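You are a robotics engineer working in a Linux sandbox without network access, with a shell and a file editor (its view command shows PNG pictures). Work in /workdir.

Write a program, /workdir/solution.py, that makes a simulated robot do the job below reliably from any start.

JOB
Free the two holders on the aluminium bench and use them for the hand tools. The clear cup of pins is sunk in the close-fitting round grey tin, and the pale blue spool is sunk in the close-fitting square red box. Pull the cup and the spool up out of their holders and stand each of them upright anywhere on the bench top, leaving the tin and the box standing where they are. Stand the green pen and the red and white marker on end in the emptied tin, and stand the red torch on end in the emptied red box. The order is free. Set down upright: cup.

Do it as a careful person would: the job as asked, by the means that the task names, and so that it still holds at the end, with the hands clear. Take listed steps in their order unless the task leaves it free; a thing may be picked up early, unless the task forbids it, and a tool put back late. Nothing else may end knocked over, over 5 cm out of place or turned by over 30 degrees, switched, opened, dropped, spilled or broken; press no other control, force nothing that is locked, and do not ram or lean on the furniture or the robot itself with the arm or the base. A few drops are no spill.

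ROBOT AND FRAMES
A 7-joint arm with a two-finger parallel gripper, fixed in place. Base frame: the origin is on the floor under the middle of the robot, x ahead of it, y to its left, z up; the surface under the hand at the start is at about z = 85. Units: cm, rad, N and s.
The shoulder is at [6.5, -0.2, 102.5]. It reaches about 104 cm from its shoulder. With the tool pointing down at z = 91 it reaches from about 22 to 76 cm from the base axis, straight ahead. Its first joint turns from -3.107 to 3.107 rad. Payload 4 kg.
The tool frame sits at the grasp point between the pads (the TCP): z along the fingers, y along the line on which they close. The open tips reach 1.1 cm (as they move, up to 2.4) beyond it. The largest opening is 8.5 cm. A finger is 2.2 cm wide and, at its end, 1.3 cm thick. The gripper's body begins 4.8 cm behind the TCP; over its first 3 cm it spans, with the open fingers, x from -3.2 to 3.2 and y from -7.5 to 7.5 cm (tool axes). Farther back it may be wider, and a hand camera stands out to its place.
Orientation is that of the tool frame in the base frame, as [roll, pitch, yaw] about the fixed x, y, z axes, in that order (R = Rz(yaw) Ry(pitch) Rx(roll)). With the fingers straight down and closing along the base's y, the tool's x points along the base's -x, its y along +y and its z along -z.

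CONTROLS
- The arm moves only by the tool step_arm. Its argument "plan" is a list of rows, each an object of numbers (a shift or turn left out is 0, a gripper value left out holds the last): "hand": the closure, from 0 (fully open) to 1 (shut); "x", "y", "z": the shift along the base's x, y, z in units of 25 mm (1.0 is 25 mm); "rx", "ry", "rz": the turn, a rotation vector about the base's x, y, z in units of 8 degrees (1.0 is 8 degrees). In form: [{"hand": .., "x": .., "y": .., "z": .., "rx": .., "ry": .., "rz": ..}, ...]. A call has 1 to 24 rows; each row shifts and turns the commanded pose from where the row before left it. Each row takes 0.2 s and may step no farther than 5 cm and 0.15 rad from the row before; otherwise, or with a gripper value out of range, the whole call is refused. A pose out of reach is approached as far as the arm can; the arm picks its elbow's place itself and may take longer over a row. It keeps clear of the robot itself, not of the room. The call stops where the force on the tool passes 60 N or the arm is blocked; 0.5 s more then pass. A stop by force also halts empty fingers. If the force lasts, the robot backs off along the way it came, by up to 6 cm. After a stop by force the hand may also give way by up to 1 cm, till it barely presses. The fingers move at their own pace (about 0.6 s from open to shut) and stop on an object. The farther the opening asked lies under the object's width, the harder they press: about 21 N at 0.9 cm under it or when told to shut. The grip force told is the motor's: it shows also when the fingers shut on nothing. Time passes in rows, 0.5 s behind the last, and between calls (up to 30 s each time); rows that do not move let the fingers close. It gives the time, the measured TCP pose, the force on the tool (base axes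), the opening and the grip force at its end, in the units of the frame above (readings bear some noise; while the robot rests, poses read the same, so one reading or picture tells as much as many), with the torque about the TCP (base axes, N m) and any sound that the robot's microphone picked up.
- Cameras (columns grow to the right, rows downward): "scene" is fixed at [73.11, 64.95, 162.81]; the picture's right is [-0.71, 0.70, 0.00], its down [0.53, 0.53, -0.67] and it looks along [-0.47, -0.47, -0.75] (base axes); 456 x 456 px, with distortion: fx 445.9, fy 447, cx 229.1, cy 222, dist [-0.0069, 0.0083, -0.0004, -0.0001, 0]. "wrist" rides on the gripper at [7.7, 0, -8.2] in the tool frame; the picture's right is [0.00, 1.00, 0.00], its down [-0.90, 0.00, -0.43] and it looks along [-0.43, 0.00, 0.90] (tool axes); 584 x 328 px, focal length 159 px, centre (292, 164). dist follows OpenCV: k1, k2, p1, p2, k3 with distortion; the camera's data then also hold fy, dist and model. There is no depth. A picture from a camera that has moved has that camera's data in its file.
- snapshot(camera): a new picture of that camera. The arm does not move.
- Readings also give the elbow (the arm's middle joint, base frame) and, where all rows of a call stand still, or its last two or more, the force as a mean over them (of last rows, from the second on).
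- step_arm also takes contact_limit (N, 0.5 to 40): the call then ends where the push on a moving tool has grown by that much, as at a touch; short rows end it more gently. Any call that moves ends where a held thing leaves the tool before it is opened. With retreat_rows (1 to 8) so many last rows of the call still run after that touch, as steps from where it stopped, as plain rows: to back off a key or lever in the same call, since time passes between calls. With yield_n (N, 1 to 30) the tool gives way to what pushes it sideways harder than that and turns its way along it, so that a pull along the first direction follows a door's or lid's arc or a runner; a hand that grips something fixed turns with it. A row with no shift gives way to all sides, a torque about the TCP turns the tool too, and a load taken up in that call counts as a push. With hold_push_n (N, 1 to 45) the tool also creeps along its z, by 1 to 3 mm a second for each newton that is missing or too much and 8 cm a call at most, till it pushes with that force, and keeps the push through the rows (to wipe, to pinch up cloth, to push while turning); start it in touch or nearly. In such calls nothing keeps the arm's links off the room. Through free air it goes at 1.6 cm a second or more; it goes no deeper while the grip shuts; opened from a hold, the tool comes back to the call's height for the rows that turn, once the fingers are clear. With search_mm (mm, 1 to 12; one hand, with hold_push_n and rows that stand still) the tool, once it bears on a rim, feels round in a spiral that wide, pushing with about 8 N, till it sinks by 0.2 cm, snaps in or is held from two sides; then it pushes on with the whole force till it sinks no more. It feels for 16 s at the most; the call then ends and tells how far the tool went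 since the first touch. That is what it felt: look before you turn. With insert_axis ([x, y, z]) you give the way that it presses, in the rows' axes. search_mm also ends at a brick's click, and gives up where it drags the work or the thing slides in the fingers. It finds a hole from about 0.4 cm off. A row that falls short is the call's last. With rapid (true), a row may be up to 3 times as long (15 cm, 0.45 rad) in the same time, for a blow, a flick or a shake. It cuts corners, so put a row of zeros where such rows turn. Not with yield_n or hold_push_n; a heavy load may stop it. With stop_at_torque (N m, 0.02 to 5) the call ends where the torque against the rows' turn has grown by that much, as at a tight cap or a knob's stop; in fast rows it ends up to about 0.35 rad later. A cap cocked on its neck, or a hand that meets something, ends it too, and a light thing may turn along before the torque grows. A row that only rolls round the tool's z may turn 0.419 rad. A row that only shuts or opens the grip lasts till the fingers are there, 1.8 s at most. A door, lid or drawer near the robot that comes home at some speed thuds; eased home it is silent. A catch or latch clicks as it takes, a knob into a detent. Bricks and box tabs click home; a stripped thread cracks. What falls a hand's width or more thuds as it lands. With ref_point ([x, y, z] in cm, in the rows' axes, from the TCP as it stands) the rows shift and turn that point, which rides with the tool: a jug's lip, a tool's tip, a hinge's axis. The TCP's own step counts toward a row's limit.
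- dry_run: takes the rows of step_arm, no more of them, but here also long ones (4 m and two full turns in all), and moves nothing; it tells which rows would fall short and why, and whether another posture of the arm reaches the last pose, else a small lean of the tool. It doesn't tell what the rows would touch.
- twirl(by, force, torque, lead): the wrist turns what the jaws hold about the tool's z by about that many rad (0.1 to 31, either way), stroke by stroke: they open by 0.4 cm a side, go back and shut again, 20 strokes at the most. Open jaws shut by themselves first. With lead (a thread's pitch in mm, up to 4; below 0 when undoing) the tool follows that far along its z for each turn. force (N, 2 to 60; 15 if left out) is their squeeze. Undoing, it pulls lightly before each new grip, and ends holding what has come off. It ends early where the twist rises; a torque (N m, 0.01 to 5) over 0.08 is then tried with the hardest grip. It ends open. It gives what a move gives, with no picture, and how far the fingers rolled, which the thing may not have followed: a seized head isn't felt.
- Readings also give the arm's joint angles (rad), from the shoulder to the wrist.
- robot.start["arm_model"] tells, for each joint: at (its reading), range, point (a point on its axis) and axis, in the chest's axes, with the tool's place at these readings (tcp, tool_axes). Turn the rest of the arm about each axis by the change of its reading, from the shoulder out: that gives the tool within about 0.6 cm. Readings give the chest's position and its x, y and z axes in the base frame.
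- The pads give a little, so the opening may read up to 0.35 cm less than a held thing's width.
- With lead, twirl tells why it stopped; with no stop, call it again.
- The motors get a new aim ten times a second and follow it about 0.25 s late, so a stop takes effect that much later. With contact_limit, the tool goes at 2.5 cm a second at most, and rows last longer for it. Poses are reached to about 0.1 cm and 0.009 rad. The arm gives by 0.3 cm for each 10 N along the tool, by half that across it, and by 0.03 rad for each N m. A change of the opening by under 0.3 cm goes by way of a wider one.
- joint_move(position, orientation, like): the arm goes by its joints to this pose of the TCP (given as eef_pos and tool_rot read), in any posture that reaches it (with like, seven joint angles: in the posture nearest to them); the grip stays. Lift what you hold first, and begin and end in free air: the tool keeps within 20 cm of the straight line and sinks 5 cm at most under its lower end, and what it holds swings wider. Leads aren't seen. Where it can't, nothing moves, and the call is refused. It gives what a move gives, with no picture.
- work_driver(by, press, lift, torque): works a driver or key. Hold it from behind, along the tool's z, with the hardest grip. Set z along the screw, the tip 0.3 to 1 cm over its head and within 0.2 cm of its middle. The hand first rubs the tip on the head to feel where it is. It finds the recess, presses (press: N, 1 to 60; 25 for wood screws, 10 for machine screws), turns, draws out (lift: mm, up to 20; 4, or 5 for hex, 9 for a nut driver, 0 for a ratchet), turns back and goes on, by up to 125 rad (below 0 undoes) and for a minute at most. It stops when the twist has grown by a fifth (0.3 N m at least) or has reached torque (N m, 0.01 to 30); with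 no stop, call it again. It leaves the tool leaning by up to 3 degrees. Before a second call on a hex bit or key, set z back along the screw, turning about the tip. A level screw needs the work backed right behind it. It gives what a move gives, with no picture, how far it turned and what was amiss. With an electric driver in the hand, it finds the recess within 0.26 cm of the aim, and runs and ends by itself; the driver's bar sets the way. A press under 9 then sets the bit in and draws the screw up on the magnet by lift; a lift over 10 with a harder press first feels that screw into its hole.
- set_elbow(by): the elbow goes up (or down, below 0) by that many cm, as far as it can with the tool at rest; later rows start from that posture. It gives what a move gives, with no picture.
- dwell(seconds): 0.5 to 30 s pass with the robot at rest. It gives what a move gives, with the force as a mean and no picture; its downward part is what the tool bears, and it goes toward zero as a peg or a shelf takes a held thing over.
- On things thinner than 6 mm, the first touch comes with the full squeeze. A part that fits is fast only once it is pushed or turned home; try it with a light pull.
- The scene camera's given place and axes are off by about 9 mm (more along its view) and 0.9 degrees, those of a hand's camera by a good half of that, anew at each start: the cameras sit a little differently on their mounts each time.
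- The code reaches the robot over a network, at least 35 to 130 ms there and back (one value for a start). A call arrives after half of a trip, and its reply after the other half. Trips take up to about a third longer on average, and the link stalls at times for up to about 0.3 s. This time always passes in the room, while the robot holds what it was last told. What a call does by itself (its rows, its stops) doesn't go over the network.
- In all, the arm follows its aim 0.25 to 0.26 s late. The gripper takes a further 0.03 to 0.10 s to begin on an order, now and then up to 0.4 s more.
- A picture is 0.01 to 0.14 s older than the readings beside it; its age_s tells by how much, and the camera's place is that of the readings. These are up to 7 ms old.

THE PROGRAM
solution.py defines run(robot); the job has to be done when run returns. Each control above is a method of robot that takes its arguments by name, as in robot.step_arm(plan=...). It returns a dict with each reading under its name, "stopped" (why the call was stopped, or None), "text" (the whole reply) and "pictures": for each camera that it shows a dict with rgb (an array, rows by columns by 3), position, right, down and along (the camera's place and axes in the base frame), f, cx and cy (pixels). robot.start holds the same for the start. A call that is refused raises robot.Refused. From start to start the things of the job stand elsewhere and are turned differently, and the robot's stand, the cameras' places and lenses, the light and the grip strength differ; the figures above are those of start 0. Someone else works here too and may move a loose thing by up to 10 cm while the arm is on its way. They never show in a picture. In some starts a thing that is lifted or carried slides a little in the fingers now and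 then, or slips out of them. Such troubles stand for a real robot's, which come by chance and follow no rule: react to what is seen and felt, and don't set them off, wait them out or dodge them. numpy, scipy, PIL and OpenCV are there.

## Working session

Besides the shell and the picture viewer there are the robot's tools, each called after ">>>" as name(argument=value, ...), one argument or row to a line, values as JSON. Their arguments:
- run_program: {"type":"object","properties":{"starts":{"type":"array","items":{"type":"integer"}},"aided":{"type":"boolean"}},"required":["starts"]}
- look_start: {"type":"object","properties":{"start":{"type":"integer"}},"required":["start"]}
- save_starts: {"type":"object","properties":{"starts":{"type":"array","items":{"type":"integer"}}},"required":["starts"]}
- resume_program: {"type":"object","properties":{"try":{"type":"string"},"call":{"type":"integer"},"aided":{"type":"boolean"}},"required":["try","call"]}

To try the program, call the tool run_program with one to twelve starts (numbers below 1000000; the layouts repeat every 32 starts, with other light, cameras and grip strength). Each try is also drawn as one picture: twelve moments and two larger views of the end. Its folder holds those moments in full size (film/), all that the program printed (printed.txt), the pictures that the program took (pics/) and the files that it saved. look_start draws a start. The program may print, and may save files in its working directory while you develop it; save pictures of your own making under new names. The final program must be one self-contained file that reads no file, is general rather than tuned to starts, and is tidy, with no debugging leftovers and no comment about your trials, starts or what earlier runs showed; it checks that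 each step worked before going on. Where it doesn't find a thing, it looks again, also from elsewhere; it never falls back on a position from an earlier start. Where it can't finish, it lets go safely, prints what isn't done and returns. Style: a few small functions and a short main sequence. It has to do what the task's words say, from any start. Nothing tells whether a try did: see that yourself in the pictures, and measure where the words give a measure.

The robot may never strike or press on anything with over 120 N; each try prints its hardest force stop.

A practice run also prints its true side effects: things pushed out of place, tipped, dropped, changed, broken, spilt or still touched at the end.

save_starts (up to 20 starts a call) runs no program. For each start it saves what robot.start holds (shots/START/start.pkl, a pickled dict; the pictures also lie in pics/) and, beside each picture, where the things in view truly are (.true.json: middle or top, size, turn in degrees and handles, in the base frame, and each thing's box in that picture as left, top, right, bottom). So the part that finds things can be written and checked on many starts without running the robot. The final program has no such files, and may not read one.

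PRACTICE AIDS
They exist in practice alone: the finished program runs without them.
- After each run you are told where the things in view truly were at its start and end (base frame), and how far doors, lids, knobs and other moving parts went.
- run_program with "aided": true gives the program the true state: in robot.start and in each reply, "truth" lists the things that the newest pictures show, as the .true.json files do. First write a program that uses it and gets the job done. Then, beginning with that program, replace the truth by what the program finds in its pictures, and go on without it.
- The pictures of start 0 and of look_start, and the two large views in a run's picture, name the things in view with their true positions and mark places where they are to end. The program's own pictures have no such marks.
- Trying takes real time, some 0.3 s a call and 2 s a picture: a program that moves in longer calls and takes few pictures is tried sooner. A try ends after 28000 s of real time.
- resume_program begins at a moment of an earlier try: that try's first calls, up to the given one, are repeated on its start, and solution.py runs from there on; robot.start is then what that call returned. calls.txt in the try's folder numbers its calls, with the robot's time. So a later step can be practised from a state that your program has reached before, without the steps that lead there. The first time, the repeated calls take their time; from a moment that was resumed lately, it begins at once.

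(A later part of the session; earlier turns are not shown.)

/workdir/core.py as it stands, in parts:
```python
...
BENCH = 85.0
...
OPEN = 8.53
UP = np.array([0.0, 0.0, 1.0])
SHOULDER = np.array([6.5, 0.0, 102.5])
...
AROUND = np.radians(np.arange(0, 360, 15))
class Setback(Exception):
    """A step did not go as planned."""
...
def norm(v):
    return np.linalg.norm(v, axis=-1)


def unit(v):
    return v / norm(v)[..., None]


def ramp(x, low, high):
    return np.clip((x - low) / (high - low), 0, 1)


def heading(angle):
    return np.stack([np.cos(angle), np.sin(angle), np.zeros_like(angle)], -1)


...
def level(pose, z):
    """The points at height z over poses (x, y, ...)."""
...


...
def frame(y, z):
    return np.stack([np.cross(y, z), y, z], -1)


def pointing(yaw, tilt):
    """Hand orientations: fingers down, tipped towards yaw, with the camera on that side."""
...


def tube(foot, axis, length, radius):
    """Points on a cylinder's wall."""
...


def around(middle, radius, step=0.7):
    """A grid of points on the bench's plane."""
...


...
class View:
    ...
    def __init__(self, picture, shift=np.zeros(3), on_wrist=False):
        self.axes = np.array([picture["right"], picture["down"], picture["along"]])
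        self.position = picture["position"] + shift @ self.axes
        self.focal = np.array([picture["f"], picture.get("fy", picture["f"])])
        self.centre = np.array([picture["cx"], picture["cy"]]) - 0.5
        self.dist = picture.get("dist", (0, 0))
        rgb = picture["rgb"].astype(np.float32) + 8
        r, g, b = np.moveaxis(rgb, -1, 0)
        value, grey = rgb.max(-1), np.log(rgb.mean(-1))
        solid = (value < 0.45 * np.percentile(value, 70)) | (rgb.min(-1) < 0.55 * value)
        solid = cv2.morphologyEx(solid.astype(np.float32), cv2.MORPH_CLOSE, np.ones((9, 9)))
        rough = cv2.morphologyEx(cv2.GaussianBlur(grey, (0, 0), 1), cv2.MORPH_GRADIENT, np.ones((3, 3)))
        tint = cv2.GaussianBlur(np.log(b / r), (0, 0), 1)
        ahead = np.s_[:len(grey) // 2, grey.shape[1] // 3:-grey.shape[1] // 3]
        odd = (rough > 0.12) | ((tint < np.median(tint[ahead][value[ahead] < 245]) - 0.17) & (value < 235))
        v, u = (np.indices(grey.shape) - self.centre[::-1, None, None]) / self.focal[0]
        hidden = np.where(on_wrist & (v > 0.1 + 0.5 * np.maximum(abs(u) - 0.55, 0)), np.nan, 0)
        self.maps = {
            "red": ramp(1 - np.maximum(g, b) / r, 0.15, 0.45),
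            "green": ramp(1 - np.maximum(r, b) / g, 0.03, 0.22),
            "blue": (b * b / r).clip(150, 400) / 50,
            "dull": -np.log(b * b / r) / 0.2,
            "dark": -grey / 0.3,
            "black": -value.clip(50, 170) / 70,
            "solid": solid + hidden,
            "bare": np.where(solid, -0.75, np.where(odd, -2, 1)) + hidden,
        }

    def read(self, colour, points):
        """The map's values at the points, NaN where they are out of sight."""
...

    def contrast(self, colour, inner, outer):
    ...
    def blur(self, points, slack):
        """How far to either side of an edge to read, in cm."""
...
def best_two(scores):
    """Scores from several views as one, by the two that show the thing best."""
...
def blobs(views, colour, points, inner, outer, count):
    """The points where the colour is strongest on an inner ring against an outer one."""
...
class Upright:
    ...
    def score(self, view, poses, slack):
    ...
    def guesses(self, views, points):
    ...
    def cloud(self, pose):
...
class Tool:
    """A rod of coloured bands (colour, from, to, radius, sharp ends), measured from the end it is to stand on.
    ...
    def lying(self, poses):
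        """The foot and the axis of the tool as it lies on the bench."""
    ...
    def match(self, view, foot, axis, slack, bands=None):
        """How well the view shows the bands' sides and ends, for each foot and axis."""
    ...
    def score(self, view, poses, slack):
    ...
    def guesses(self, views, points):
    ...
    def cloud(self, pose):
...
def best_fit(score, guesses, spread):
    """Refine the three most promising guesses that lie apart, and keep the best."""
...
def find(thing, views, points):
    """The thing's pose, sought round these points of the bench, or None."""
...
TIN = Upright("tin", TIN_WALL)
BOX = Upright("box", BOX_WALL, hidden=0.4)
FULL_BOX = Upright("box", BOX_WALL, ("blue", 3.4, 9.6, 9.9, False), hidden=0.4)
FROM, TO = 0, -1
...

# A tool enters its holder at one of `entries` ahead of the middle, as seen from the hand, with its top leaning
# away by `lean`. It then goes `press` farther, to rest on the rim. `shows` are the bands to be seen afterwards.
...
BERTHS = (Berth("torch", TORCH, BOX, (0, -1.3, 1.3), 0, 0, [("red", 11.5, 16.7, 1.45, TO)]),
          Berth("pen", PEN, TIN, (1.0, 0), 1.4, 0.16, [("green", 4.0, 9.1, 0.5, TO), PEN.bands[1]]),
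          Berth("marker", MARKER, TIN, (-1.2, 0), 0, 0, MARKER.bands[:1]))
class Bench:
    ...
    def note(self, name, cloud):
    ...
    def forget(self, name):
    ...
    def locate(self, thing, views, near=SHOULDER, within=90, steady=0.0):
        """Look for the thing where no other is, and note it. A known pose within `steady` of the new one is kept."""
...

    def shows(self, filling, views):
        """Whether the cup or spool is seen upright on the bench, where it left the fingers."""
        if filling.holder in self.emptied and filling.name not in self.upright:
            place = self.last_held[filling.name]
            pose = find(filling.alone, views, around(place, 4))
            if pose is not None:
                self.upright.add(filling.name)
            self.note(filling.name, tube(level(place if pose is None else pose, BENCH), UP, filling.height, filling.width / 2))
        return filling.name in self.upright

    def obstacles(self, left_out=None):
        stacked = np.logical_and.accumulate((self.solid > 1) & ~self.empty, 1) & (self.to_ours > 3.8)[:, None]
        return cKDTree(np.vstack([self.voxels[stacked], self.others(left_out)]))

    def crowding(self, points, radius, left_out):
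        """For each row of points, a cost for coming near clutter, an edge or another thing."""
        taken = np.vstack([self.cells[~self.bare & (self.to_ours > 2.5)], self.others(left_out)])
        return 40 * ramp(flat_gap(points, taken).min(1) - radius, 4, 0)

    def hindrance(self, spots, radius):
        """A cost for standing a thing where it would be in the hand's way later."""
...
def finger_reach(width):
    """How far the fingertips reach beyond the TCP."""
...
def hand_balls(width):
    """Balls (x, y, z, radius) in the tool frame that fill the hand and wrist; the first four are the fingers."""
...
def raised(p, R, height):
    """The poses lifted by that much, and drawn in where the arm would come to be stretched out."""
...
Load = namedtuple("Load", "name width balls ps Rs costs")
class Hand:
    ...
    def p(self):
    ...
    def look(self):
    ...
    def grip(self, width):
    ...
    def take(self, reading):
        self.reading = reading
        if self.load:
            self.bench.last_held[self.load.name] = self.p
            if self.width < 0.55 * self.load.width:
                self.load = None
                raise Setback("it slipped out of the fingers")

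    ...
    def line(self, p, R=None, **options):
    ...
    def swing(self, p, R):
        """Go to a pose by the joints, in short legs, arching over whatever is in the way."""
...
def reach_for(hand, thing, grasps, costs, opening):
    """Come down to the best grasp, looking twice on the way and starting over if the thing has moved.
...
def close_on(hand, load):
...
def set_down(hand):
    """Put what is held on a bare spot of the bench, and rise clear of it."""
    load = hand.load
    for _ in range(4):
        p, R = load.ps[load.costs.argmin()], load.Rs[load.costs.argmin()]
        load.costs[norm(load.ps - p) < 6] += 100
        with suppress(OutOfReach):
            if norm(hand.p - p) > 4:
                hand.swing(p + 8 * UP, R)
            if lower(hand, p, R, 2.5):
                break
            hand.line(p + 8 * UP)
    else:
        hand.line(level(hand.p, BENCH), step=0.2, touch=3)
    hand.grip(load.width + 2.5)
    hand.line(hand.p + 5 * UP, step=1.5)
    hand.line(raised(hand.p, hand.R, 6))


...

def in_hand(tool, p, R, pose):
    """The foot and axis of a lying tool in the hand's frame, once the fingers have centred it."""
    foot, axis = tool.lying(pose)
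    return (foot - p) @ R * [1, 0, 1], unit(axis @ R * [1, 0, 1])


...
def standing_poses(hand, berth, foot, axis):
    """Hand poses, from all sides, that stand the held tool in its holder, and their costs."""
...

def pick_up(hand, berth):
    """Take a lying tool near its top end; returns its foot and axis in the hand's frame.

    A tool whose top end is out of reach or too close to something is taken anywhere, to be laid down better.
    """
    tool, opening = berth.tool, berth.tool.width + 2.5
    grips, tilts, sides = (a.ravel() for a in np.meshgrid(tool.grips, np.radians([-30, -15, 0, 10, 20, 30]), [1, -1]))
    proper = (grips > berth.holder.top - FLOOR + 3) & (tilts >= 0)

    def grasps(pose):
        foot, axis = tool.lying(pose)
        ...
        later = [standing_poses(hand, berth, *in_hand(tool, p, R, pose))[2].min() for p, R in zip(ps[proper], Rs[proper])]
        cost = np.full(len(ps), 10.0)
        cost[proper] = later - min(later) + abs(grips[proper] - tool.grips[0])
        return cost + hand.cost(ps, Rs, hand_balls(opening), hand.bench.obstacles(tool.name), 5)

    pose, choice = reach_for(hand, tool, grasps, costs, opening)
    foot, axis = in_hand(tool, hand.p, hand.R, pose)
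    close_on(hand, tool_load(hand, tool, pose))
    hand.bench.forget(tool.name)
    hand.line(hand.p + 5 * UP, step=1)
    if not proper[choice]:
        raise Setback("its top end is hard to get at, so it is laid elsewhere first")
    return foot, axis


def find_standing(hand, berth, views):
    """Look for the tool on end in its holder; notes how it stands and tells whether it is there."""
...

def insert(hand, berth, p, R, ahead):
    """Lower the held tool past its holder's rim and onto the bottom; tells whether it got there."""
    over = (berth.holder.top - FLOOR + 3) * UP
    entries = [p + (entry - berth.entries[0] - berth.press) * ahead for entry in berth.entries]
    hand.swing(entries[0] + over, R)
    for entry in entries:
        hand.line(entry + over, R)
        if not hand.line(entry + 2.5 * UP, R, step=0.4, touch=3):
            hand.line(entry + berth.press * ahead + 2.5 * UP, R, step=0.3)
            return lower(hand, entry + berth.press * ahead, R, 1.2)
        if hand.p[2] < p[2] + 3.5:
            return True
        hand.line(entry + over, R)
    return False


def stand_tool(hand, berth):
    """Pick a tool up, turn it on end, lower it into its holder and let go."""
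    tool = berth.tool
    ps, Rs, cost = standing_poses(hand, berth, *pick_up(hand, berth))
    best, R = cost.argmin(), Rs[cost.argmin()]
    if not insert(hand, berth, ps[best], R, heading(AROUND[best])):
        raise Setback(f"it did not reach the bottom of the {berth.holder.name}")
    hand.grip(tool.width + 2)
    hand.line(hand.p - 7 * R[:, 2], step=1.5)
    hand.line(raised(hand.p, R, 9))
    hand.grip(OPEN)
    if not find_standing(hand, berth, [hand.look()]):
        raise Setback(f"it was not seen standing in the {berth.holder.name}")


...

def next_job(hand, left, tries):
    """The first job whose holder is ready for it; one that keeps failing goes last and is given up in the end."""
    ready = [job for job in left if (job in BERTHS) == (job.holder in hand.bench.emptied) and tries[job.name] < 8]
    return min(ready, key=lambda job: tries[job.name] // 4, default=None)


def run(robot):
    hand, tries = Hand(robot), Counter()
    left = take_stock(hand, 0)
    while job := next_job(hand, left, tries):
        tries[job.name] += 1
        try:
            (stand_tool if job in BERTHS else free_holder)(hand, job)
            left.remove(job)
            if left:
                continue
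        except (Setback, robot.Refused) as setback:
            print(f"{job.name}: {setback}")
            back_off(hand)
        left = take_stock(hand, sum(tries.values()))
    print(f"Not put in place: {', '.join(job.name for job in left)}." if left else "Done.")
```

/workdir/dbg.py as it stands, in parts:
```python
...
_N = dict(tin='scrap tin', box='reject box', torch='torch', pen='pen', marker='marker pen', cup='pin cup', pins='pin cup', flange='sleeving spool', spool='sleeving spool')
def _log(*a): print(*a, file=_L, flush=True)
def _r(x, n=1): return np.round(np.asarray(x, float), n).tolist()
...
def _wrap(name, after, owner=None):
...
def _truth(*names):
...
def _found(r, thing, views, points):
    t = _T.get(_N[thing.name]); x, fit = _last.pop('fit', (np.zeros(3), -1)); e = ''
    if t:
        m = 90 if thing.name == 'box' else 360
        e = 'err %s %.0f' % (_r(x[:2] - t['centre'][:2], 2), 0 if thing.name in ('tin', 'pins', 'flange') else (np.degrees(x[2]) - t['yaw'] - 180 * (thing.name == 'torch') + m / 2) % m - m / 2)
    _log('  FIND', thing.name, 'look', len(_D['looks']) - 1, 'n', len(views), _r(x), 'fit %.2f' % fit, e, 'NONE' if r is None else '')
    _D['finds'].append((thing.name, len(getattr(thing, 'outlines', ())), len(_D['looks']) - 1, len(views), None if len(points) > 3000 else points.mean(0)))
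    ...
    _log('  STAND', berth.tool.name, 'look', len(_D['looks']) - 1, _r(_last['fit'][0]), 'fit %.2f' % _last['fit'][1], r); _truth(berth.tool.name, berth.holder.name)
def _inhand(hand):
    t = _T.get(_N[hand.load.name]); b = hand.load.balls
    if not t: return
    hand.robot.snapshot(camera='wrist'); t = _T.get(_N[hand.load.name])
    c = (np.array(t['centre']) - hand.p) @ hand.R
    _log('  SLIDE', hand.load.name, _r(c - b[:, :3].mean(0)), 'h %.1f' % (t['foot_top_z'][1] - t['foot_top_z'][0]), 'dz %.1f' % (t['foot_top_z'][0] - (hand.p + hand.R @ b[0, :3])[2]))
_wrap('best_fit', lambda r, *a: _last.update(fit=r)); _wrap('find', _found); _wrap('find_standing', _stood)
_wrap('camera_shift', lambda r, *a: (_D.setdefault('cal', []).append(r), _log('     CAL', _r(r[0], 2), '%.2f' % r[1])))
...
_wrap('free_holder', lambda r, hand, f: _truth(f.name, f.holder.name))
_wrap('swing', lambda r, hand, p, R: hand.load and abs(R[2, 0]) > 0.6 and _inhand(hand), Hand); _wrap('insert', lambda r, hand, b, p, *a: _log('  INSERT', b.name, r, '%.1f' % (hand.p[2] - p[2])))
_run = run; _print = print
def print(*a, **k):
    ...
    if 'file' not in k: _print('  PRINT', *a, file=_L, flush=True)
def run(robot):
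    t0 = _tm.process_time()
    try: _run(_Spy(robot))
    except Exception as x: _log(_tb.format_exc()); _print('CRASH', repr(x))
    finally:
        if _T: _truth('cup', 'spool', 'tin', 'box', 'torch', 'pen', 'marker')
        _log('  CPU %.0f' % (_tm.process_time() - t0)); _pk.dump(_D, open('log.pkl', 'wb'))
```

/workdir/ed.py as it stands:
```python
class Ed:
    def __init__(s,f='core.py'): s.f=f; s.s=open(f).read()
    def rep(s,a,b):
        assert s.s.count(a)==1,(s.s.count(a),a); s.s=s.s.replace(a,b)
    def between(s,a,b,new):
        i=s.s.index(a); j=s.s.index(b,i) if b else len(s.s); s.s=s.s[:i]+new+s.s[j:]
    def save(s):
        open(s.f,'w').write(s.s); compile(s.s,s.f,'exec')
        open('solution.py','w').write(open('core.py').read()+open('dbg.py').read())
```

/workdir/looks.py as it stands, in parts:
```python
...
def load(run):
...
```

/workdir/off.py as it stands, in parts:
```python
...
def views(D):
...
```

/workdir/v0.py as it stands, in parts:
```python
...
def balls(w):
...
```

View /workdir/pics/z.png

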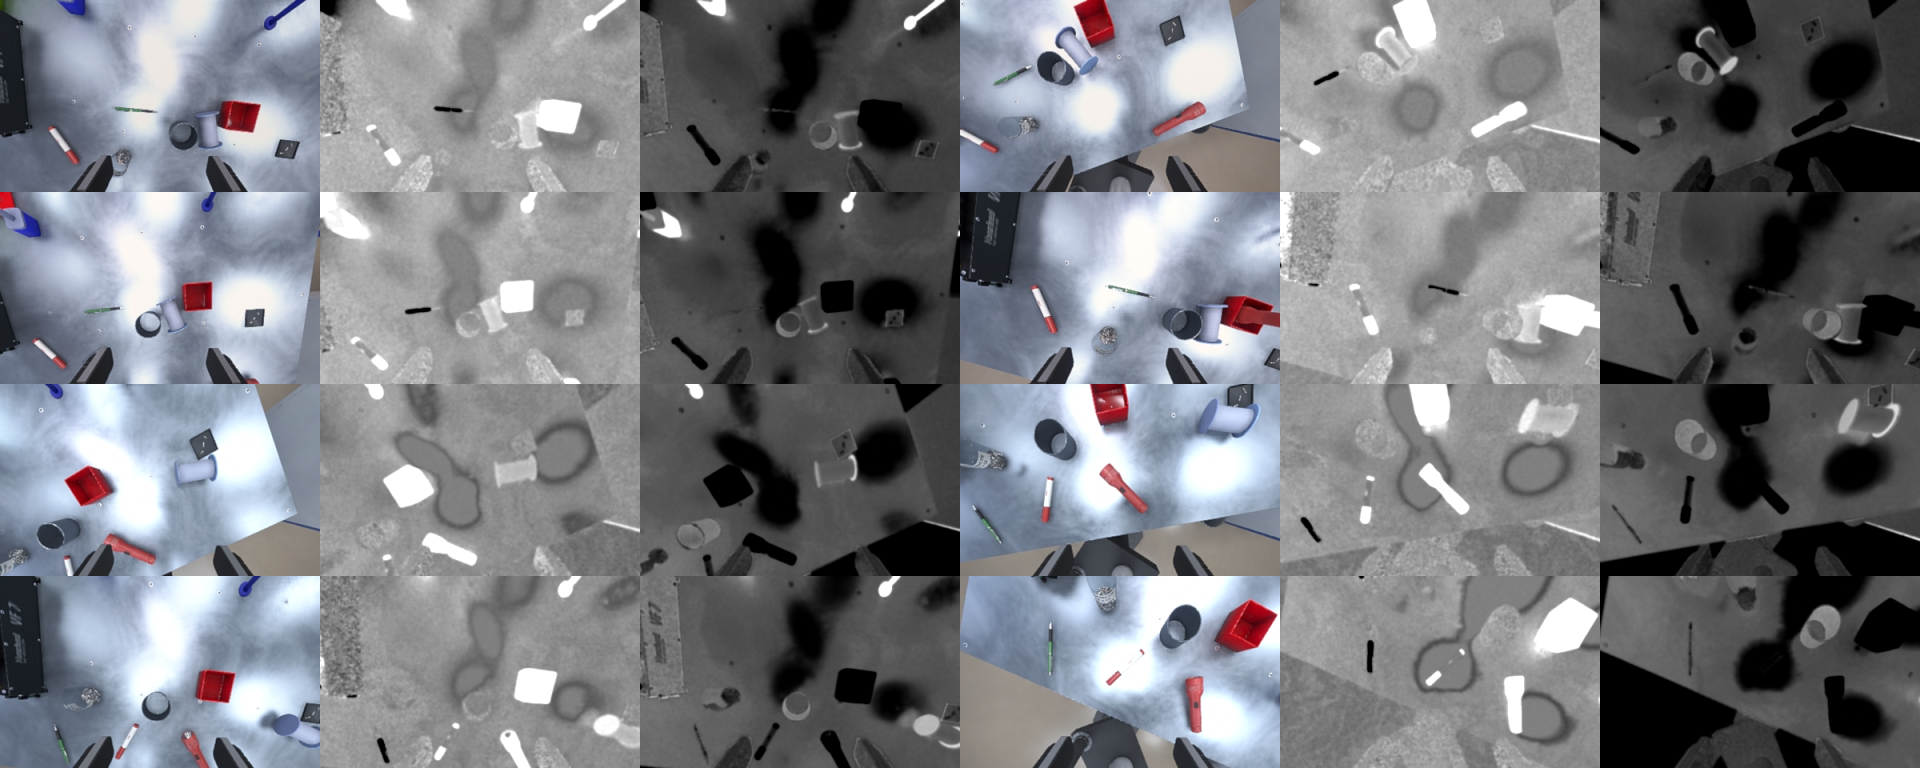

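```bash
cd /workdir && python - <<'E'
from ed import Ed
e=Ed()
e.rep('''        self.maps = {
            "red": ramp(1 - np.maximum(g, b) / r, 0.15, 0.45),
''','''        red = ramp(1 - np.maximum(g, b) / r, 0.15, 0.45)
        self.maps = {
            "red": red,
''')
e.rep('''            "dull": ''','''            "steel": tint.clip(0) / 0.12,
            "violet": cv2.GaussianBlur(np.log(r * b / g / g) * (red == 0), (0, 0), 0.7) / 0.06,
            "dull": ''')
e.rep('''
# A filling is gripped''','''TOPPLED = Tool("spool", 9.5, 0.4, (), [("violet", 0.4, 9.1, 2.4), ("steel", 0, 0.4, 3.4, FROM), ("steel", 9.1, 9.5, 3.4, TO)])

# A filling is gripped''')
e.save()
E
cat > lying3.py <<'E'
from off import *
import time
for d in ('runs/016_start17','runs/014_start3'):
    D=looks.load(d); V=views(D)
    ks=[k for k,l in enumerate(D['looks']) if l['camera']=='wrist' and 'sleeving spool' in l['fresh'] and l['truth']['sleeving spool']['centre'][2]<88.6]
    t=D['looks'][ks[-1]]['truth']['sleeving spool']; c=np.array(t['centre']); print(d,c)
    def run(vs,pts):
        sc=lambda poses,slack: best_two([TOPPLED.score(v,poses,slack) for v in vs])
        x,f=best_fit(sc,TOPPLED.guesses(vs,pts),np.array([.5,.5,.08])); a=heading(x[2]); e=np.r_[x[:2]-c[:2],0]
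        return 'along %.2f side %.2f yaw %.0f fit %.2f'%(e@a,np.cross(a,e)[2],np.degrees(x[2])%180,f)
    for k in ks[:22]:
        v=V[k]; ray=unit(c-v.position)
        if np.isnan(v.read('solid',c[None]))[0]: continue
        print(k,'d %.0f el %.0f'%(norm(c-v.position),np.degrees(np.arcsin(-ray[2]))),run([v],around(c,14)))
    t0=time.time(); print('all',run([V[k] for k in range(10,15)],around(SHOULDER,90)),time.time()-t0)
    print('none',run([V[k] for k in range(0,5)],around(SHOULDER,90)))
E
python lying3.py
```

```text
runs/016_start17 [47.7 31.3 88.4]
10 d 56 el 40 along -0.82 side -0.94 yaw 100 fit 0.44
11 d 46 el 53 along -0.76 side 1.80 yaw 59 fit 0.58
12 d 39 el 68 along 0.36 side -1.19 yaw 59 fit 0.74
13 d 39 el 67 along 0.57 side -1.13 yaw 63 fit 0.74
14 d 41 el 63 along -0.70 side 0.86 yaw 152 fit 0.39
17 d 49 el 54 along -0.47 side 1.23 yaw 63 fit 0.72
18 d 44 el 64 along 0.61 side -1.31 yaw 63 fit 0.91
19 d 40 el 81 along -0.26 side 1.25 yaw 61 fit 0.81
20 d 45 el 61 along 0.38 side -1.66 yaw 61 fit 0.74
21 d 51 el 50 along 0.54 side -0.23 yaw 23 fit 0.40
28 d 56 el 40 along 6.97 side -1.34 yaw 135 fit 0.40
29 d 46 el 52 along 0.85 side -1.86 yaw 59 fit 0.57
30 d 39 el 68 along 0.26 side -1.38 yaw 62 fit 0.79
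31 d 39 el 67 along 0.65 side -1.23 yaw 63 fit 0.80
all along 41.34 side -4.27 yaw 102 fit 0.47 5.46304178237915
none along 44.49 side -9.35 yaw 109 fit 0.63
runs/014_start3 [64.5  9.4 88.4]
10 d 37 el 75 along 0.20 side -0.09 yaw 117 fit 0.96
11 d 46 el 49 along -0.76 side -0.27 yaw 118 fit 0.80
12 d 55 el 40 along -0.84 side -0.05 yaw 116 fit 0.79
13 d 62 el 35 along -0.12 side 0.84 yaw 119 fit 0.60
15 d 34 el 30 along 0.70 side 0.94 yaw 116 fit 0.56
25 d 61 el 32 along 1.33 side 0.76 yaw 118 fit 0.64
26 d 49 el 41 along -0.99 side -0.52 yaw 118 fit 0.75
27 d 38 el 59 along -0.35 side 0.06 yaw 117 fit 0.99
28 d 39 el 55 along -0.32 side 0.07 yaw 115 fit 0.30
29 d 36 el 65 along -0.22 side 0.24 yaw 118 fit 0.90
33 d 53 el 17 along 2.19 side -3.52 yaw 149 fit 0.69
36 d 62 el 35 along 3.81 side -3.19 yaw 164 fit 0.49
37 d 55 el 40 along -0.86 side -0.11 yaw 118 fit 0.79
38 d 46 el 49 along -0.74 side -0.36 yaw 122 fit 0.77
39 d 37 el 75 along -0.56 side 0.09 yaw 118 fit 0.95
all along 4.63 side -2.24 yaw 148 fit 0.64 5.632552146911621
none along -75.64 side 52.80 yaw 165 fit 0.49
```

```bash
cd /workdir && python - <<'E'
from ed import Ed
e=Ed()
e.rep('''        red = ramp(1 - np.maximum(g, b) / r, 0.15, 0.45)
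        self.maps = {
            "red": red,
''','''        self.maps = {
            "red": ramp(1 - np.maximum(g, b) / r, 0.15, 0.45),
''')
e.between('''        solid = (value <''','''        v, u = ''','''        strong = (value < 0.45 * np.percentile(value, 70)) | (rgb.min(-1) < 0.55 * value)
        solid = cv2.morphologyEx(strong.astype(np.float32), cv2.MORPH_CLOSE, np.ones((9, 9)))
        rough = cv2.morphologyEx(cv2.GaussianBlur(grey, (0, 0), 1), cv2.MORPH_GRADIENT, np.ones((3, 3)))
        ahead = np.s_[:len(grey) // 2, grey.shape[1] // 3:-grey.shape[1] // 3]
        tint, violet = (cv2.GaussianBlur(np.log(ratio), (0, 0), 1) for ratio in (b / r, r * b / g / g))
        tint, violet = (hue - np.median(hue[ahead][value[ahead] < 245]) for hue in (tint, violet))
        odd = (rough > 0.12) | ((tint < -0.17) & (value < 235))
        pale = cv2.dilate(((value < 0.45 * np.percentile(value, 70)) | (rgb.min(-1) < 0.45 * value)).astype(np.uint8), None) == 0
''')
e.between('''            "steel":''','''            "dull": ''','''            "steel": tint.clip(0) * pale / 0.12,
            "violet": violet.clip(0) * pale / 0.06,
''')
e.save()
E
sed -n '/^class View/,/def read/p' core.py
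sed -i 's/        v=V\[k\]; ray=unit/        c=np.array(D["looks"][k]["truth"]["sleeving spool"]["centre"]); v=V[k]; ray=unit/; s/    t0=time.time(); print/    c=np.array(D["looks"][14]["truth"]["sleeving spool"]["centre"]); t0=time.time(); print/' lying3.py; python lying3.py
```

```text
class View:
    """A picture as colour maps that can be read at points in space."""

    def __init__(self, picture, shift=np.zeros(3), on_wrist=False):
        self.axes = np.array([picture["right"], picture["down"], picture["along"]])
        self.position = picture["position"] + shift @ self.axes
        self.focal = np.array([picture["f"], picture.get("fy", picture["f"])])
        self.centre = np.array([picture["cx"], picture["cy"]]) - 0.5
        self.dist = picture.get("dist", (0, 0))
        rgb = picture["rgb"].astype(np.float32) + 8
        r, g, b = np.moveaxis(rgb, -1, 0)
        value, grey = rgb.max(-1), np.log(rgb.mean(-1))
        strong = (value < 0.45 * np.percentile(value, 70)) | (rgb.min(-1) < 0.55 * value)
        solid = cv2.morphologyEx(strong.astype(np.float32), cv2.MORPH_CLOSE, np.ones((9, 9)))
        rough = cv2.morphologyEx(cv2.GaussianBlur(grey, (0, 0), 1), cv2.MORPH_GRADIENT, np.ones((3, 3)))
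        ahead = np.s_[:len(grey) // 2, grey.shape[1] // 3:-grey.shape[1] // 3]
        tint, violet = (cv2.GaussianBlur(np.log(ratio), (0, 0), 1) for ratio in (b / r, r * b / g / g))
        tint, violet = (hue - np.median(hue[ahead][value[ahead] < 245]) for hue in (tint, violet))
        odd = (rough > 0.12) | ((tint < -0.17) & (value < 235))
        pale = cv2.dilate(((value < 0.45 * np.percentile(value, 70)) | (rgb.min(-1) < 0.45 * value)).astype(np.uint8), None) == 0
        v, u = (np.indices(grey.shape) - self.centre[::-1, None, None]) / self.focal[0]
        hidden = np.where(on_wrist & (v > 0.1 + 0.5 * np.maximum(abs(u) - 0.55, 0)), np.nan, 0)
        self.maps = {
            "red": ramp(1 - np.maximum(g, b) / r, 0.15, 0.45),
            "green": ramp(1 - np.maximum(r, b) / g, 0.03, 0.22),
            "blue": (b * b / r).clip(150, 400) / 50,
            "steel": tint.clip(0) * pale / 0.12,
            "violet": violet.clip(0) * pale / 0.06,
            "dull": -np.log(b * b / r) / 0.2,
            "dark": -grey / 0.3,
            "black": -value.clip(50, 170) / 70,
            "solid": solid + hidden,
            "bare": np.where(solid, -0.75, np.where(odd, -2, 1)) + hidden,
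        }

    def read(self, colour, points):
runs/016_start17 [47.7 31.3 88.4]
10 d 57 el 40 along -4.50 side 1.96 yaw 138 fit 0.29
11 d 46 el 52 along 0.32 side -0.64 yaw 64 fit 0.50
12 d 39 el 67 along 0.20 side -0.22 yaw 63 fit 0.94
13 d 40 el 66 along -0.83 side 0.28 yaw 63 fit 0.76
14 d 40 el 64 along 0.36 side -0.38 yaw 61 fit 0.72
17 d 48 el 54 along 0.45 side -0.35 yaw 64 fit 0.68
18 d 44 el 64 along -0.92 side 0.46 yaw 62 fit 0.91
19 d 40 el 81 along 0.10 side -0.40 yaw 62 fit 0.75
20 d 45 el 61 along 0.35 side -0.61 yaw 63 fit 0.76
21 d 52 el 49 along -0.10 side -0.13 yaw 38 fit 0.29
28 d 57 el 40 along -6.22 side 1.79 yaw 137 fit 0.33
29 d 46 el 52 along 0.37 side -0.72 yaw 66 fit 0.55
30 d 39 el 67 along 0.12 side -0.19 yaw 62 fit 0.95
31 d 40 el 66 along 0.85 side -0.35 yaw 63 fit 0.80
all along 20.87 side -32.06 yaw 144 fit 0.53 5.40986442565918
none along -23.86 side 30.68 yaw 140 fit 0.54
runs/014_start3 [64.5  9.4 88.4]
10 d 37 el 75 along -0.60 side 0.05 yaw 117 fit 0.94
11 d 46 el 49 along -0.70 side -0.24 yaw 121 fit 0.81
12 d 55 el 40 along -0.87 side -0.13 yaw 117 fit 0.79
13 d 62 el 35 along -1.22 side -0.88 yaw 119 fit 0.81
15 d 34 el 30 along 0.56 side 1.06 yaw 116 fit 0.54
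25 d 61 el 32 along -1.19 side -0.42 yaw 118 fit 0.69
26 d 49 el 41 along 1.00 side 0.44 yaw 120 fit 0.85
27 d 38 el 59 along -0.35 side 0.02 yaw 118 fit 0.96
28 d 39 el 55 along -0.30 side 0.06 yaw 116 fit 0.30
29 d 36 el 65 along -0.45 side 0.26 yaw 118 fit 0.89
33 d 53 el 17 along 8.11 side -2.69 yaw 142 fit 0.67
36 d 62 el 35 along -1.23 side -0.77 yaw 119 fit 0.82
37 d 55 el 40 along -0.87 side -0.18 yaw 118 fit 0.77
38 d 46 el 49 along 0.69 side 0.26 yaw 121 fit 0.79
39 d 37 el 75 along -0.44 side 0.10 yaw 118 fit 0.93
all along -0.34 side -1.92 yaw 137 fit 0.60 5.244750022888184
none along 12.62 side 27.79 yaw 84 fit 0.50
```

```bash
cd /workdir && python - <<'E'
from ed import Ed
e=Ed()
e.rep('''def climb(score''','''class Toppled(Tool):
    """The spool lying on its side: a rod with a disc `width` thick at each end."""

    yaws = AROUND[:12]

    def __init__(self, name, length, width, radius, barrel):
        super().__init__(name, length, width, (width / 2, length - width / 2), [barrel])
        self.radius = radius

    def score(self, view, poses, slack):
        foot, axis = self.lying(poses)
        spoke = np.einsum("ak,knd->and", heading(AROUND)[:, :2], np.broadcast_arrays(UP, np.cross(axis, UP)))
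        rim = foot + np.reshape(self.grips, (2, 1, 1, 1)) * axis + self.radius * spoke
        normal = unit(np.cross(np.cross(axis, spoke), rim - view.position))
        normal *= np.sign((normal * spoke).sum(-1, keepdims=True))
        edge = rim + self.width / 2 * np.sign((normal * axis).sum(-1, keepdims=True)) * axis
        gap = view.blur(rim, slack) * normal
        discs = view.contrast("steel", edge - gap, edge + gap).mean(1)
        return 0.4 * self.match(view, foot, axis, slack) + 0.6 * discs.min(0) + 0.6 * discs.mean(0)


def climb(score''')
e.between('TOPPLED = ','\n# A filling is gripped','''TOPPLED = Toppled("spool", 9.5, 0.4, 3.4, ("violet", 1.5, 8.0, 2.4))
''')
e.save()
E
python lying3.py
```

```text
runs/016_start17 [47.7 31.3 88.4]
10 d 57 el 40 along -0.10 side -1.80 yaw 75 fit 0.37
11 d 46 el 52 along 0.29 side -0.52 yaw 67 fit 0.87
12 d 39 el 67 along 0.27 side -0.13 yaw 64 fit 1.18
13 d 40 el 66 along 0.34 side -0.51 yaw 65 fit 0.98
14 d 40 el 64 along 0.26 side -0.36 yaw 61 fit 0.95
17 d 48 el 54 along 0.47 side -0.33 yaw 60 fit 0.95
18 d 44 el 64 along 0.31 side -0.45 yaw 61 fit 1.04
19 d 40 el 81 along 0.19 side -0.45 yaw 61 fit 0.84
20 d 45 el 61 along 0.27 side -0.33 yaw 62 fit 1.04
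21 d 52 el 49 along 0.27 side -0.48 yaw 71 fit 0.48
28 d 57 el 40 along 0.14 side -2.75 yaw 61 fit 0.47
29 d 46 el 52 along 0.30 side -0.59 yaw 67 fit 0.81
30 d 39 el 67 along 0.20 side -0.10 yaw 64 fit 1.22
31 d 40 el 66 along 0.29 side -0.49 yaw 65 fit 1.00
all along 0.27 side -0.17 yaw 64 fit 1.07 4.38249945640564
none along -24.73 side 30.12 yaw 139 fit 0.40
runs/014_start3 [64.5  9.4 88.4]
10 d 37 el 75 along -0.39 side 0.08 yaw 117 fit 1.23
11 d 46 el 49 along -0.49 side -0.21 yaw 119 fit 1.22
12 d 55 el 40 along -0.86 side -0.09 yaw 117 fit 1.23
13 d 62 el 35 along 0.16 side 2.13 yaw 81 fit 0.59
15 d 34 el 30 along 0.24 side 1.26 yaw 114 fit 0.50
25 d 61 el 32 along -0.76 side -0.52 yaw 120 fit 1.04
26 d 49 el 41 along -0.77 side -0.43 yaw 118 fit 1.17
27 d 38 el 59 along -0.34 side 0.03 yaw 117 fit 1.27
28 d 39 el 55 along -0.65 side 0.07 yaw 116 fit 0.52
29 d 36 el 65 along -0.43 side 0.14 yaw 119 fit 1.22
33 d 53 el 17 along 2.09 side -0.18 yaw 119 fit 1.04
36 d 62 el 35 along -1.02 side -0.77 yaw 119 fit 1.23
37 d 55 el 40 along -0.91 side -0.17 yaw 118 fit 1.22
38 d 46 el 49 along -0.39 side -0.22 yaw 120 fit 1.18
39 d 37 el 75 along -0.41 side 0.09 yaw 117 fit 1.22
all along 3.62 side -2.60 yaw 150 fit 0.58 4.13746190071106
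none along 11.26 side 28.56 yaw 81 fit 0.39
```

```bash
cd /workdir && cat > lying4.py <<'E'
from off import *
d='runs/014_start3'
D=looks.load(d); V=views(D); vs=[V[k] for k in range(10,15)]
for k in range(10,15): print(D['looks'][k]['truth']['sleeving spool']['centre'])
c=np.array(D['looks'][14]['truth']['sleeving spool']['centre'])
g=TOPPLED.guesses(vs,around(SHOULDER,90)); print(len(g),np.sort(norm(g[::12,:2]-c[:2]))[:10].round(1))
sc=lambda poses,slack: best_two([TOPPLED.score(v,poses,slack) for v in vs])
r=sc(g,.5); i=np.argsort(-r)[:8]; print(np.c_[g[i],r[i]].round(2))
t=np.array([[c[0],c[1],np.radians(118)]]); print([sc(t,s) for s in (0,.4,.5)])
E
python lying4.py
```

```text
[64.5, 9.4, 88.4]
[64.5, 9.4, 88.4]
[64.5, 9.4, 88.4]
[64.5, 9.4, 88.4]
[64.5, 9.4, 88.4]
4800 [1.2 1.4 1.7 1.8 1.8 1.9 2.1 2.1 2.2 2.3]
[[62.1  13.6   2.62  0.57]
 [62.8  13.6   2.62  0.56]
 [63.5  12.9   2.62  0.54]
 [60.7  14.3   2.62  0.54]
 [66.3  10.1   2.36  0.53]
 [63.5  12.9   2.88  0.53]
 [60.   15.    2.62  0.53]
 [61.4  14.3   2.62  0.52]]
[array([0.97226009]), array([1.03898473]), array([1.12390704])]
```

```bash
cd /workdir && python - <<'E'
from ed import Ed
e=Ed()
e.rep('''        return 0.4 * self.match(view, foot, axis, slack) + 0.6 * discs.min(0) + 0.6 * discs.mean(0)
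''','''        return 0.3 * self.match(view, foot, axis, slack) + 0.5 * (discs.min(0) + discs.mean(0))

    def guesses(self, views, points):
        return with_yaws(blobs(views, "violet", points + self.radius * UP, 1.5, 7.5, 600), AROUND[:12])
''')
e.rep('''    yaws = AROUND[:12]

    def __init__(self, name, length, width, radius''','''    def __init__(self, name, length, width, radius''')
e.rep('''        points = blobs(views, colour, points + top / 2 * UP, 3, 7.5, 1000)
        return np.c_[np.repeat(points[:, :2], len(self.yaws), 0), np.tile(self.yaws, len(points))]
''','''        return with_yaws(blobs(views, colour, points + top / 2 * UP, 3, 7.5, 1000), AROUND[:6 if square else 1])
''')
e.rep("colour, _, _, top, _ = self.outlines[0]","colour, _, _, top, square = self.outlines[0]")
e.rep('''        self.yaws = AROUND[:6] if outlines[0][4] else AROUND[:1]
''','')
e.rep('''    yaws = np.radians(np.arange(0, 360, 7.5))

''','')
e.between('''        points = blobs(views, colour, points + self.radius * UP, 0''','''    def cloud(self, pose):
        return tube''','''        poses = with_yaws(blobs(views, colour, points + self.radius * UP, 0, radius + 1.5, 400), np.arange(48) * np.pi / 24)
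        return poses + (self.length - start - end) / 2 * heading(poses[:, 2])

''')
e.rep('''class Upright:''','''def with_yaws(points, yaws):
    return np.c_[np.repeat(points[:, :2], len(yaws), 0), np.tile(yaws, len(points))]


class Upright:''')
e.save()
E
python lying3.py | grep -E "all|none"; cat runs/016_start17/calls.txt | sed -n 30,50p | cut -c1-140
```

```text
all along 0.27 side -0.17 yaw 64 fit 0.87 5.3924720287323
none along -24.72 side 30.12 yaw 139 fit 0.30
all along -0.72 side -0.17 yaw 117 fit 0.97 4.789929628372192
none along 11.26 side 28.56 yaw 81 fit 0.29
30 69.9 s joint_move
31 70.7 s step_arm
32 70.8 s snapshot
33 72.5 s step_arm
34 76.1 s step_arm
35 76.2 s snapshot
36 77.9 s step_arm
37 80.6 s step_arm
38 82.5 s step_arm
39 87.7 s step_arm
40 90.2 s dwell
41 91.4 s step_arm
42 92.8 s step_arm
43 95.1 s joint_move
44 97.2 s step_arm
45 97.2 s snapshot
46 99.5 s joint_move
47 99.6 s snapshot
48 102.0 s joint_move
49 102.1 s snapshot
50 104.4 s joint_move
```

```bash
cd /workdir && python - <<'E'
from ed import Ed
e=Ed()
e.between('TOPPLED = ','# A tool enters its holder','''
# A filling is gripped `grip` above its foot. It looks like `full` in its holder, like `alone` upright on the bench
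# and like `toppled` on its side, and is sought within `stray` of where it left the fingers.
Filling = namedtuple("Filling", "name width height grip holder full alone toppled stray")
FILLINGS = (Filling("cup", 6.15, 8.5, 8.8, TIN, TIN, Upright("pins", ("dull", 2.4, 0, 2.2, False)), None, 4),
            Filling("spool", 6.8, 9.5, 8.6, BOX, FULL_BOX, Upright("flange", ("blue", 3.4, 9.2, 9.5, False)),
                    Toppled("spool", 9.5, 0.4, 3.4, ("violet", 1.5, 8.0, 2.4)), 25))

''')
e.between('    def shows(self','    def obstacles(','''    def shows(self, filling, views):
        """Whether the cup or spool is seen upright on the bench; also notes if it is back in its holder or toppled."""
        name, holder = filling.name, filling.holder
        if name in self.last_held and name not in self.upright:
            self.forget(name)
            pose = find(filling.alone, views, around(self.last_held[name], filling.stray))
            if pose is not None and norm(pose[:2] - self.poses[holder.name][:2]) < 6.5:
                self.emptied.discard(holder)
            elif pose is None and filling.toppled and self.locate(filling.toppled, views) is not None:
                self.emptied.add(holder)
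            else:
                place = level(self.last_held[name] if pose is None else pose, BENCH)
                self.note(name, tube(place, UP, filling.height, filling.width / 2))
                if pose is not None:
                    self.emptied.add(holder)
                    self.upright.add(name)
        return name in self.upright

''')
e.rep("            self.bench.last_held[self.load.name] = self.p\n","            self.bench.last_held[self.load.name] = self.p + self.R @ self.load.balls[0, :3]\n")
e.rep("    hand.line(hand.p + 5 * UP, step=1.5)\n    hand.line(raised(hand.p, hand.R, 6))","    hand.line(hand.p - 5 * hand.R[:, 2], step=1.5)\n    hand.line(raised(hand.p, hand.R, 6))")
e.rep('''def in_hand(tool''','''def pinched_load(hand, spool, pose):
    """The toppled spool held by a flange, with ways of standing it on its other one."""
    bench, middle = hand.bench, level(pose, BENCH + spool.radius)
    inward = (middle - hand.p) @ hand.R
    spots = np.vstack([middle + distance * heading(AROUND[::2]) for distance in (6, 12, 18, 26)])
    spots, ahead = np.repeat(spots, len(AROUND), 0), np.tile(heading(AROUND), (len(spots), 1))
    Rs = frame(np.broadcast_to(-np.sign(inward[1]) * UP, ahead.shape), ahead)
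    ps = level(spots, BENCH + spool.length / 2) - Rs @ inward
    costs = bench.crowding(spots[:, None], spool.radius, spool.name) + bench.hindrance(spots, spool.radius)
    for back in 0, 5:
        costs += hand.cost(ps - back * ahead, Rs, hand_balls(spool.width + 2.5), bench.obstacles(spool.name), 8)
    return Load(spool.name, spool.width, np.array([[*inward, 5.8]]), ps, Rs, costs + 0.1 * norm(spots - middle))


def stand_back_up(hand, filling):
    """Pinch a flange of the toppled spool from above, turn the spool on end and stand it on the bench."""
    spool, opening = filling.toppled, 3.5
    grips, tilts, sides = (a.ravel() for a in np.meshgrid(spool.grips, np.radians([-30, -15, 0, 15, 30]), [1, -1]))

    def grasps(pose):
        foot, axis = spool.lying(pose)
        Rs = pointing(pose[2] + sides * np.pi / 2, tilts)
        return foot + grips[:, None] * axis - (spool.bands[0][3] + 0.1 + finger_reach(0)) * Rs[:, :, 2], Rs

    def costs(pose):
        return hand.cost(*grasps(pose), hand_balls(opening), hand.bench.obstacles(spool.name), 10) + 8 * abs(tilts)

    pose, _ = reach_for(hand, spool, grasps, costs, opening)
    close_on(hand, pinched_load(hand, spool, pose))
    hand.bench.forget(spool.name)
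    hand.line(raised(hand.p, hand.R, 10), step=1)
    set_down(hand)
    hand.grip(OPEN)
    if not hand.bench.shows(filling, [hand.look()]):
        raise Setback("it was not seen upright on the bench")


def in_hand(tool''')
e.rep('''def pick_up(hand, berth):
    """Take a lying tool near its top end; returns its foot and axis in the hand's frame.
''','''def held_colours(hand, tool):
    """How strongly the tool's colour shows along the line on which it was taken between the fingers."""
    spine = np.linspace(*hand.load.balls[[0, -1], :3], 100)
    return hand.look().read(tool.bands[0][0], hand.p + spine @ hand.R.T)


def pick_up(hand, berth):
    """Take a lying tool near its top end; returns its foot and axis in the hand's frame, and how it looks there.
''')
e.rep('''    hand.bench.forget(tool.name)
    hand.line(hand.p + 5 * UP, step=1)''','''    hand.bench.forget(tool.name)
    colours = held_colours(hand, tool)
    hand.line(hand.p + 5 * UP, step=1)''')
e.rep("    return foot, axis\n\n\ndef find_standing","    return foot, axis, colours\n\n\ndef find_standing")
e.rep("def insert(hand, berth, p, R, ahead):","def insert(hand, berth, p, R, ahead, colours):")
e.rep('''    hand.swing(entries[0] + over, R)
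''','''    hand.swing(entries[0] + over, R)
    if np.mean(abs(held_colours(hand, berth.tool) - colours) > 0.6) > 0.12:
        raise Setback("it has shifted in the fingers, so it is laid down and taken anew")
''')
e.rep('''    ps, Rs, cost = standing_poses(hand, berth, *pick_up(hand, berth))
''','''    foot, axis, colours = pick_up(hand, berth)
    ps, Rs, cost = standing_poses(hand, berth, foot, axis)
''')
e.rep("heading(AROUND[best])):","heading(AROUND[best]), colours):")
e.between('def next_job(','def run(robot)','''def step_for(bench, job):
    """The step that a job calls for as things stand, if any."""
    if job in BERTHS:
        return stand_tool if job.holder in bench.emptied else None
    if job.holder not in bench.emptied:
        return free_holder
    return stand_back_up if job.name in bench.poses else None


def next_job(bench, left, tries):
    """The first job that can be done now; one that keeps failing goes last and is given up in the end."""
    ready = [job for job in left if step_for(bench, job) and tries[job.name] < 8]
    return min(ready, key=lambda job: tries[job.name] // 4, default=None)


''')
e.rep("next_job(hand, left, tries):\n        tries","next_job(hand.bench, left, tries):\n        tries")
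e.rep("(stand_tool if job in BERTHS else free_holder)(hand, job)","step_for(hand.bench, job)(hand, job)")
e.save()
d=Ed('dbg.py')
d.between("def _inhand(hand):","_wrap('best_fit'","""def _colours(r, hand, tool):
    t = _T.get(_N[tool.name]); b = hand.load.balls; first = hand.p[2] < 92
    _D.setdefault('held', []).append(dict(look=len(_D['looks']) - 1, name=tool.name, balls=b, colours=r, first=first, alpha=_last.get('alpha', 0)))
    if first: _last['col'] = r; _pivot(hand, tool); return
    ch = np.mean(abs(r - _last['col']) > 0.6)
    if not t: _log('  CHANGE', tool.name, '%.2f' % ch); return
    c = (np.array(t['centre']) - hand.p) @ hand.R
    _log('  SLIDE', tool.name, _r(c - b[:, :3].mean(0)), 'h %.1f' % (t['foot_top_z'][1] - t['foot_top_z'][0]), 'dz %.1f' % (t['foot_top_z'][0] - (hand.p + hand.R @ b[0, :3])[2]), 'change %.2f' % ch)
_PIVOTS = {}
def _pivot(hand, tool):
    todo = _PIVOTS.get(tool.name); _last['alpha'] = 0
    if not todo: return
    a = _last['alpha'] = todo.pop(0); load = hand.load; foot, top = load.balls[[0, -1], :3]; axis = unit(top - foot); pinch = foot - foot[0] / axis[0] * axis
    _log('  PIVOT', tool.name, a); hand.grip(tool.width + 1.5)
    R = hand.R @ Rotation.from_rotvec([0, -np.radians(a) * np.sign(axis[0]), 0]).as_matrix()
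    hand.line(hand.p + (hand.R - R) @ pinch + 0.012 * abs(a) * UP, R, step=0.5); hand.grip(0); hand.load = load
_wrap('held_colours', _colours)
""")
d.rep("_wrap('swing', lambda r, hand, p, R: hand.load and abs(R[2, 0]) > 0.6 and _inhand(hand), Hand); ","_wrap('stand_back_up', lambda r, hand, f: _truth(f.name, f.holder.name)); ")
d.rep("0 if thing.name in ('tin', 'pins', 'flange')","0 if thing.name in ('tin', 'pins', 'flange', 'spool')")
d.save()
E
cat ed.py; python -c "import solution"
```

```text
class Ed:
    def __init__(s,f='core.py'): s.f=f; s.s=open(f).read()
    def rep(s,a,b):
        assert s.s.count(a)==1,(s.s.count(a),a); s.s=s.s.replace(a,b)
    def between(s,a,b,new):
        i=s.s.index(a); j=s.s.index(b,i) if b else len(s.s); s.s=s.s[:i]+new+s.s[j:]
    def save(s):
        open(s.f,'w').write(s.s); compile(s.s,s.f,'exec')
        open('solution.py','w').write(open('core.py').read()+open('dbg.py').read())
```

>>> run_program(
  starts=[17],
  aided=true,
)

```text
start 17: the program ran to its end; ended at 577 s after 266 calls; force stops 0; side effects: none; picture: runs/017_start17/film.png
truly, at the start (base frame, cm): pin cup middle [41.7, 34.6, 89.7], turned -45.0 degrees; aluminium bench top top [40.0, 44.0, 85.0], turned -45.0 degrees; sleeving spool middle [57.3, 29.0, 90.1], turned -45.0 degrees; marker pen middle [9.9, 54.0, 85.9], turned -99.0 degrees; scrap tin middle [41.7, 34.6, 88.5], turned -45.0 degrees; pen middle [34.9, 48.5, 85.5], turned -43.0 degrees; torch middle [43.4, -5.5, 87.2], turned -39.0 degrees; reject box middle [57.3, 29.0, 87.9], turned -45.0 degrees; pressed parts dish middle [65.4, 8.8, 85.4], turned -45.0 degrees
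truly, at the end (base frame, cm): pin cup middle [22.4, 39.7, 89.3], turned -21.0 degrees; aluminium bench top top [40.0, 44.0, 85.0], turned -45.0 degrees; sleeving spool middle [47.2, 18.9, 89.7], turned -49.0 degrees; marker pen middle [41.1, 35.5, 92.1], turned -45.0 degrees; scrap tin middle [42.4, 34.2, 88.5], turned -45.0 degrees; pen middle [44.9, 32.6, 92.4], turned -26.0 degrees; torch middle [43.5, 3.3, 87.2], turned -40.0 degrees; reject box middle [57.3, 29.0, 87.9], turned -45.0 degrees; hopper lid middle [9.8, 75.2, 99.0], turned to -0.0 degrees (shut 0.0, open 112.0); backlight button middle [-1.6, 73.8, 88.4], slid to -0.0 (shut 0.0, open 0.4); shake button middle [-4.0, 76.1, 88.4], slid to -0.0 (shut 0.0, open 0.4); feed button middle [-6.3, 78.4, 88.4], slid to -0.0 (shut 0.0, open 0.4)
truly, parts that move: hopper lid turns from 0 (shut) to 112 (open) degrees: -0 at the start, -0 to -0 on the way, -0 at the end; backlight button slides from 0 (shut) to 4 (open) mm: -0 at the start, -0 to -0 on the way, -0 at the end; shake button slides from 0 (shut) to 4 (open) mm: -0 at the start, -0 to -0 on the way, -0 at the end; feed button slides from 0 (shut) to 4 (open) mm: -0 at the start, -0 to -0 on the way, -0 at the end
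torch: it has shifted in the fingers, so it is laid down and taken anew
torch: it slipped out of the fingers
torch: it has shifted in the fingers, so it is laid down and taken anew
torch: it has shifted in the fingers, so it is laid down and taken anew
Done.
```

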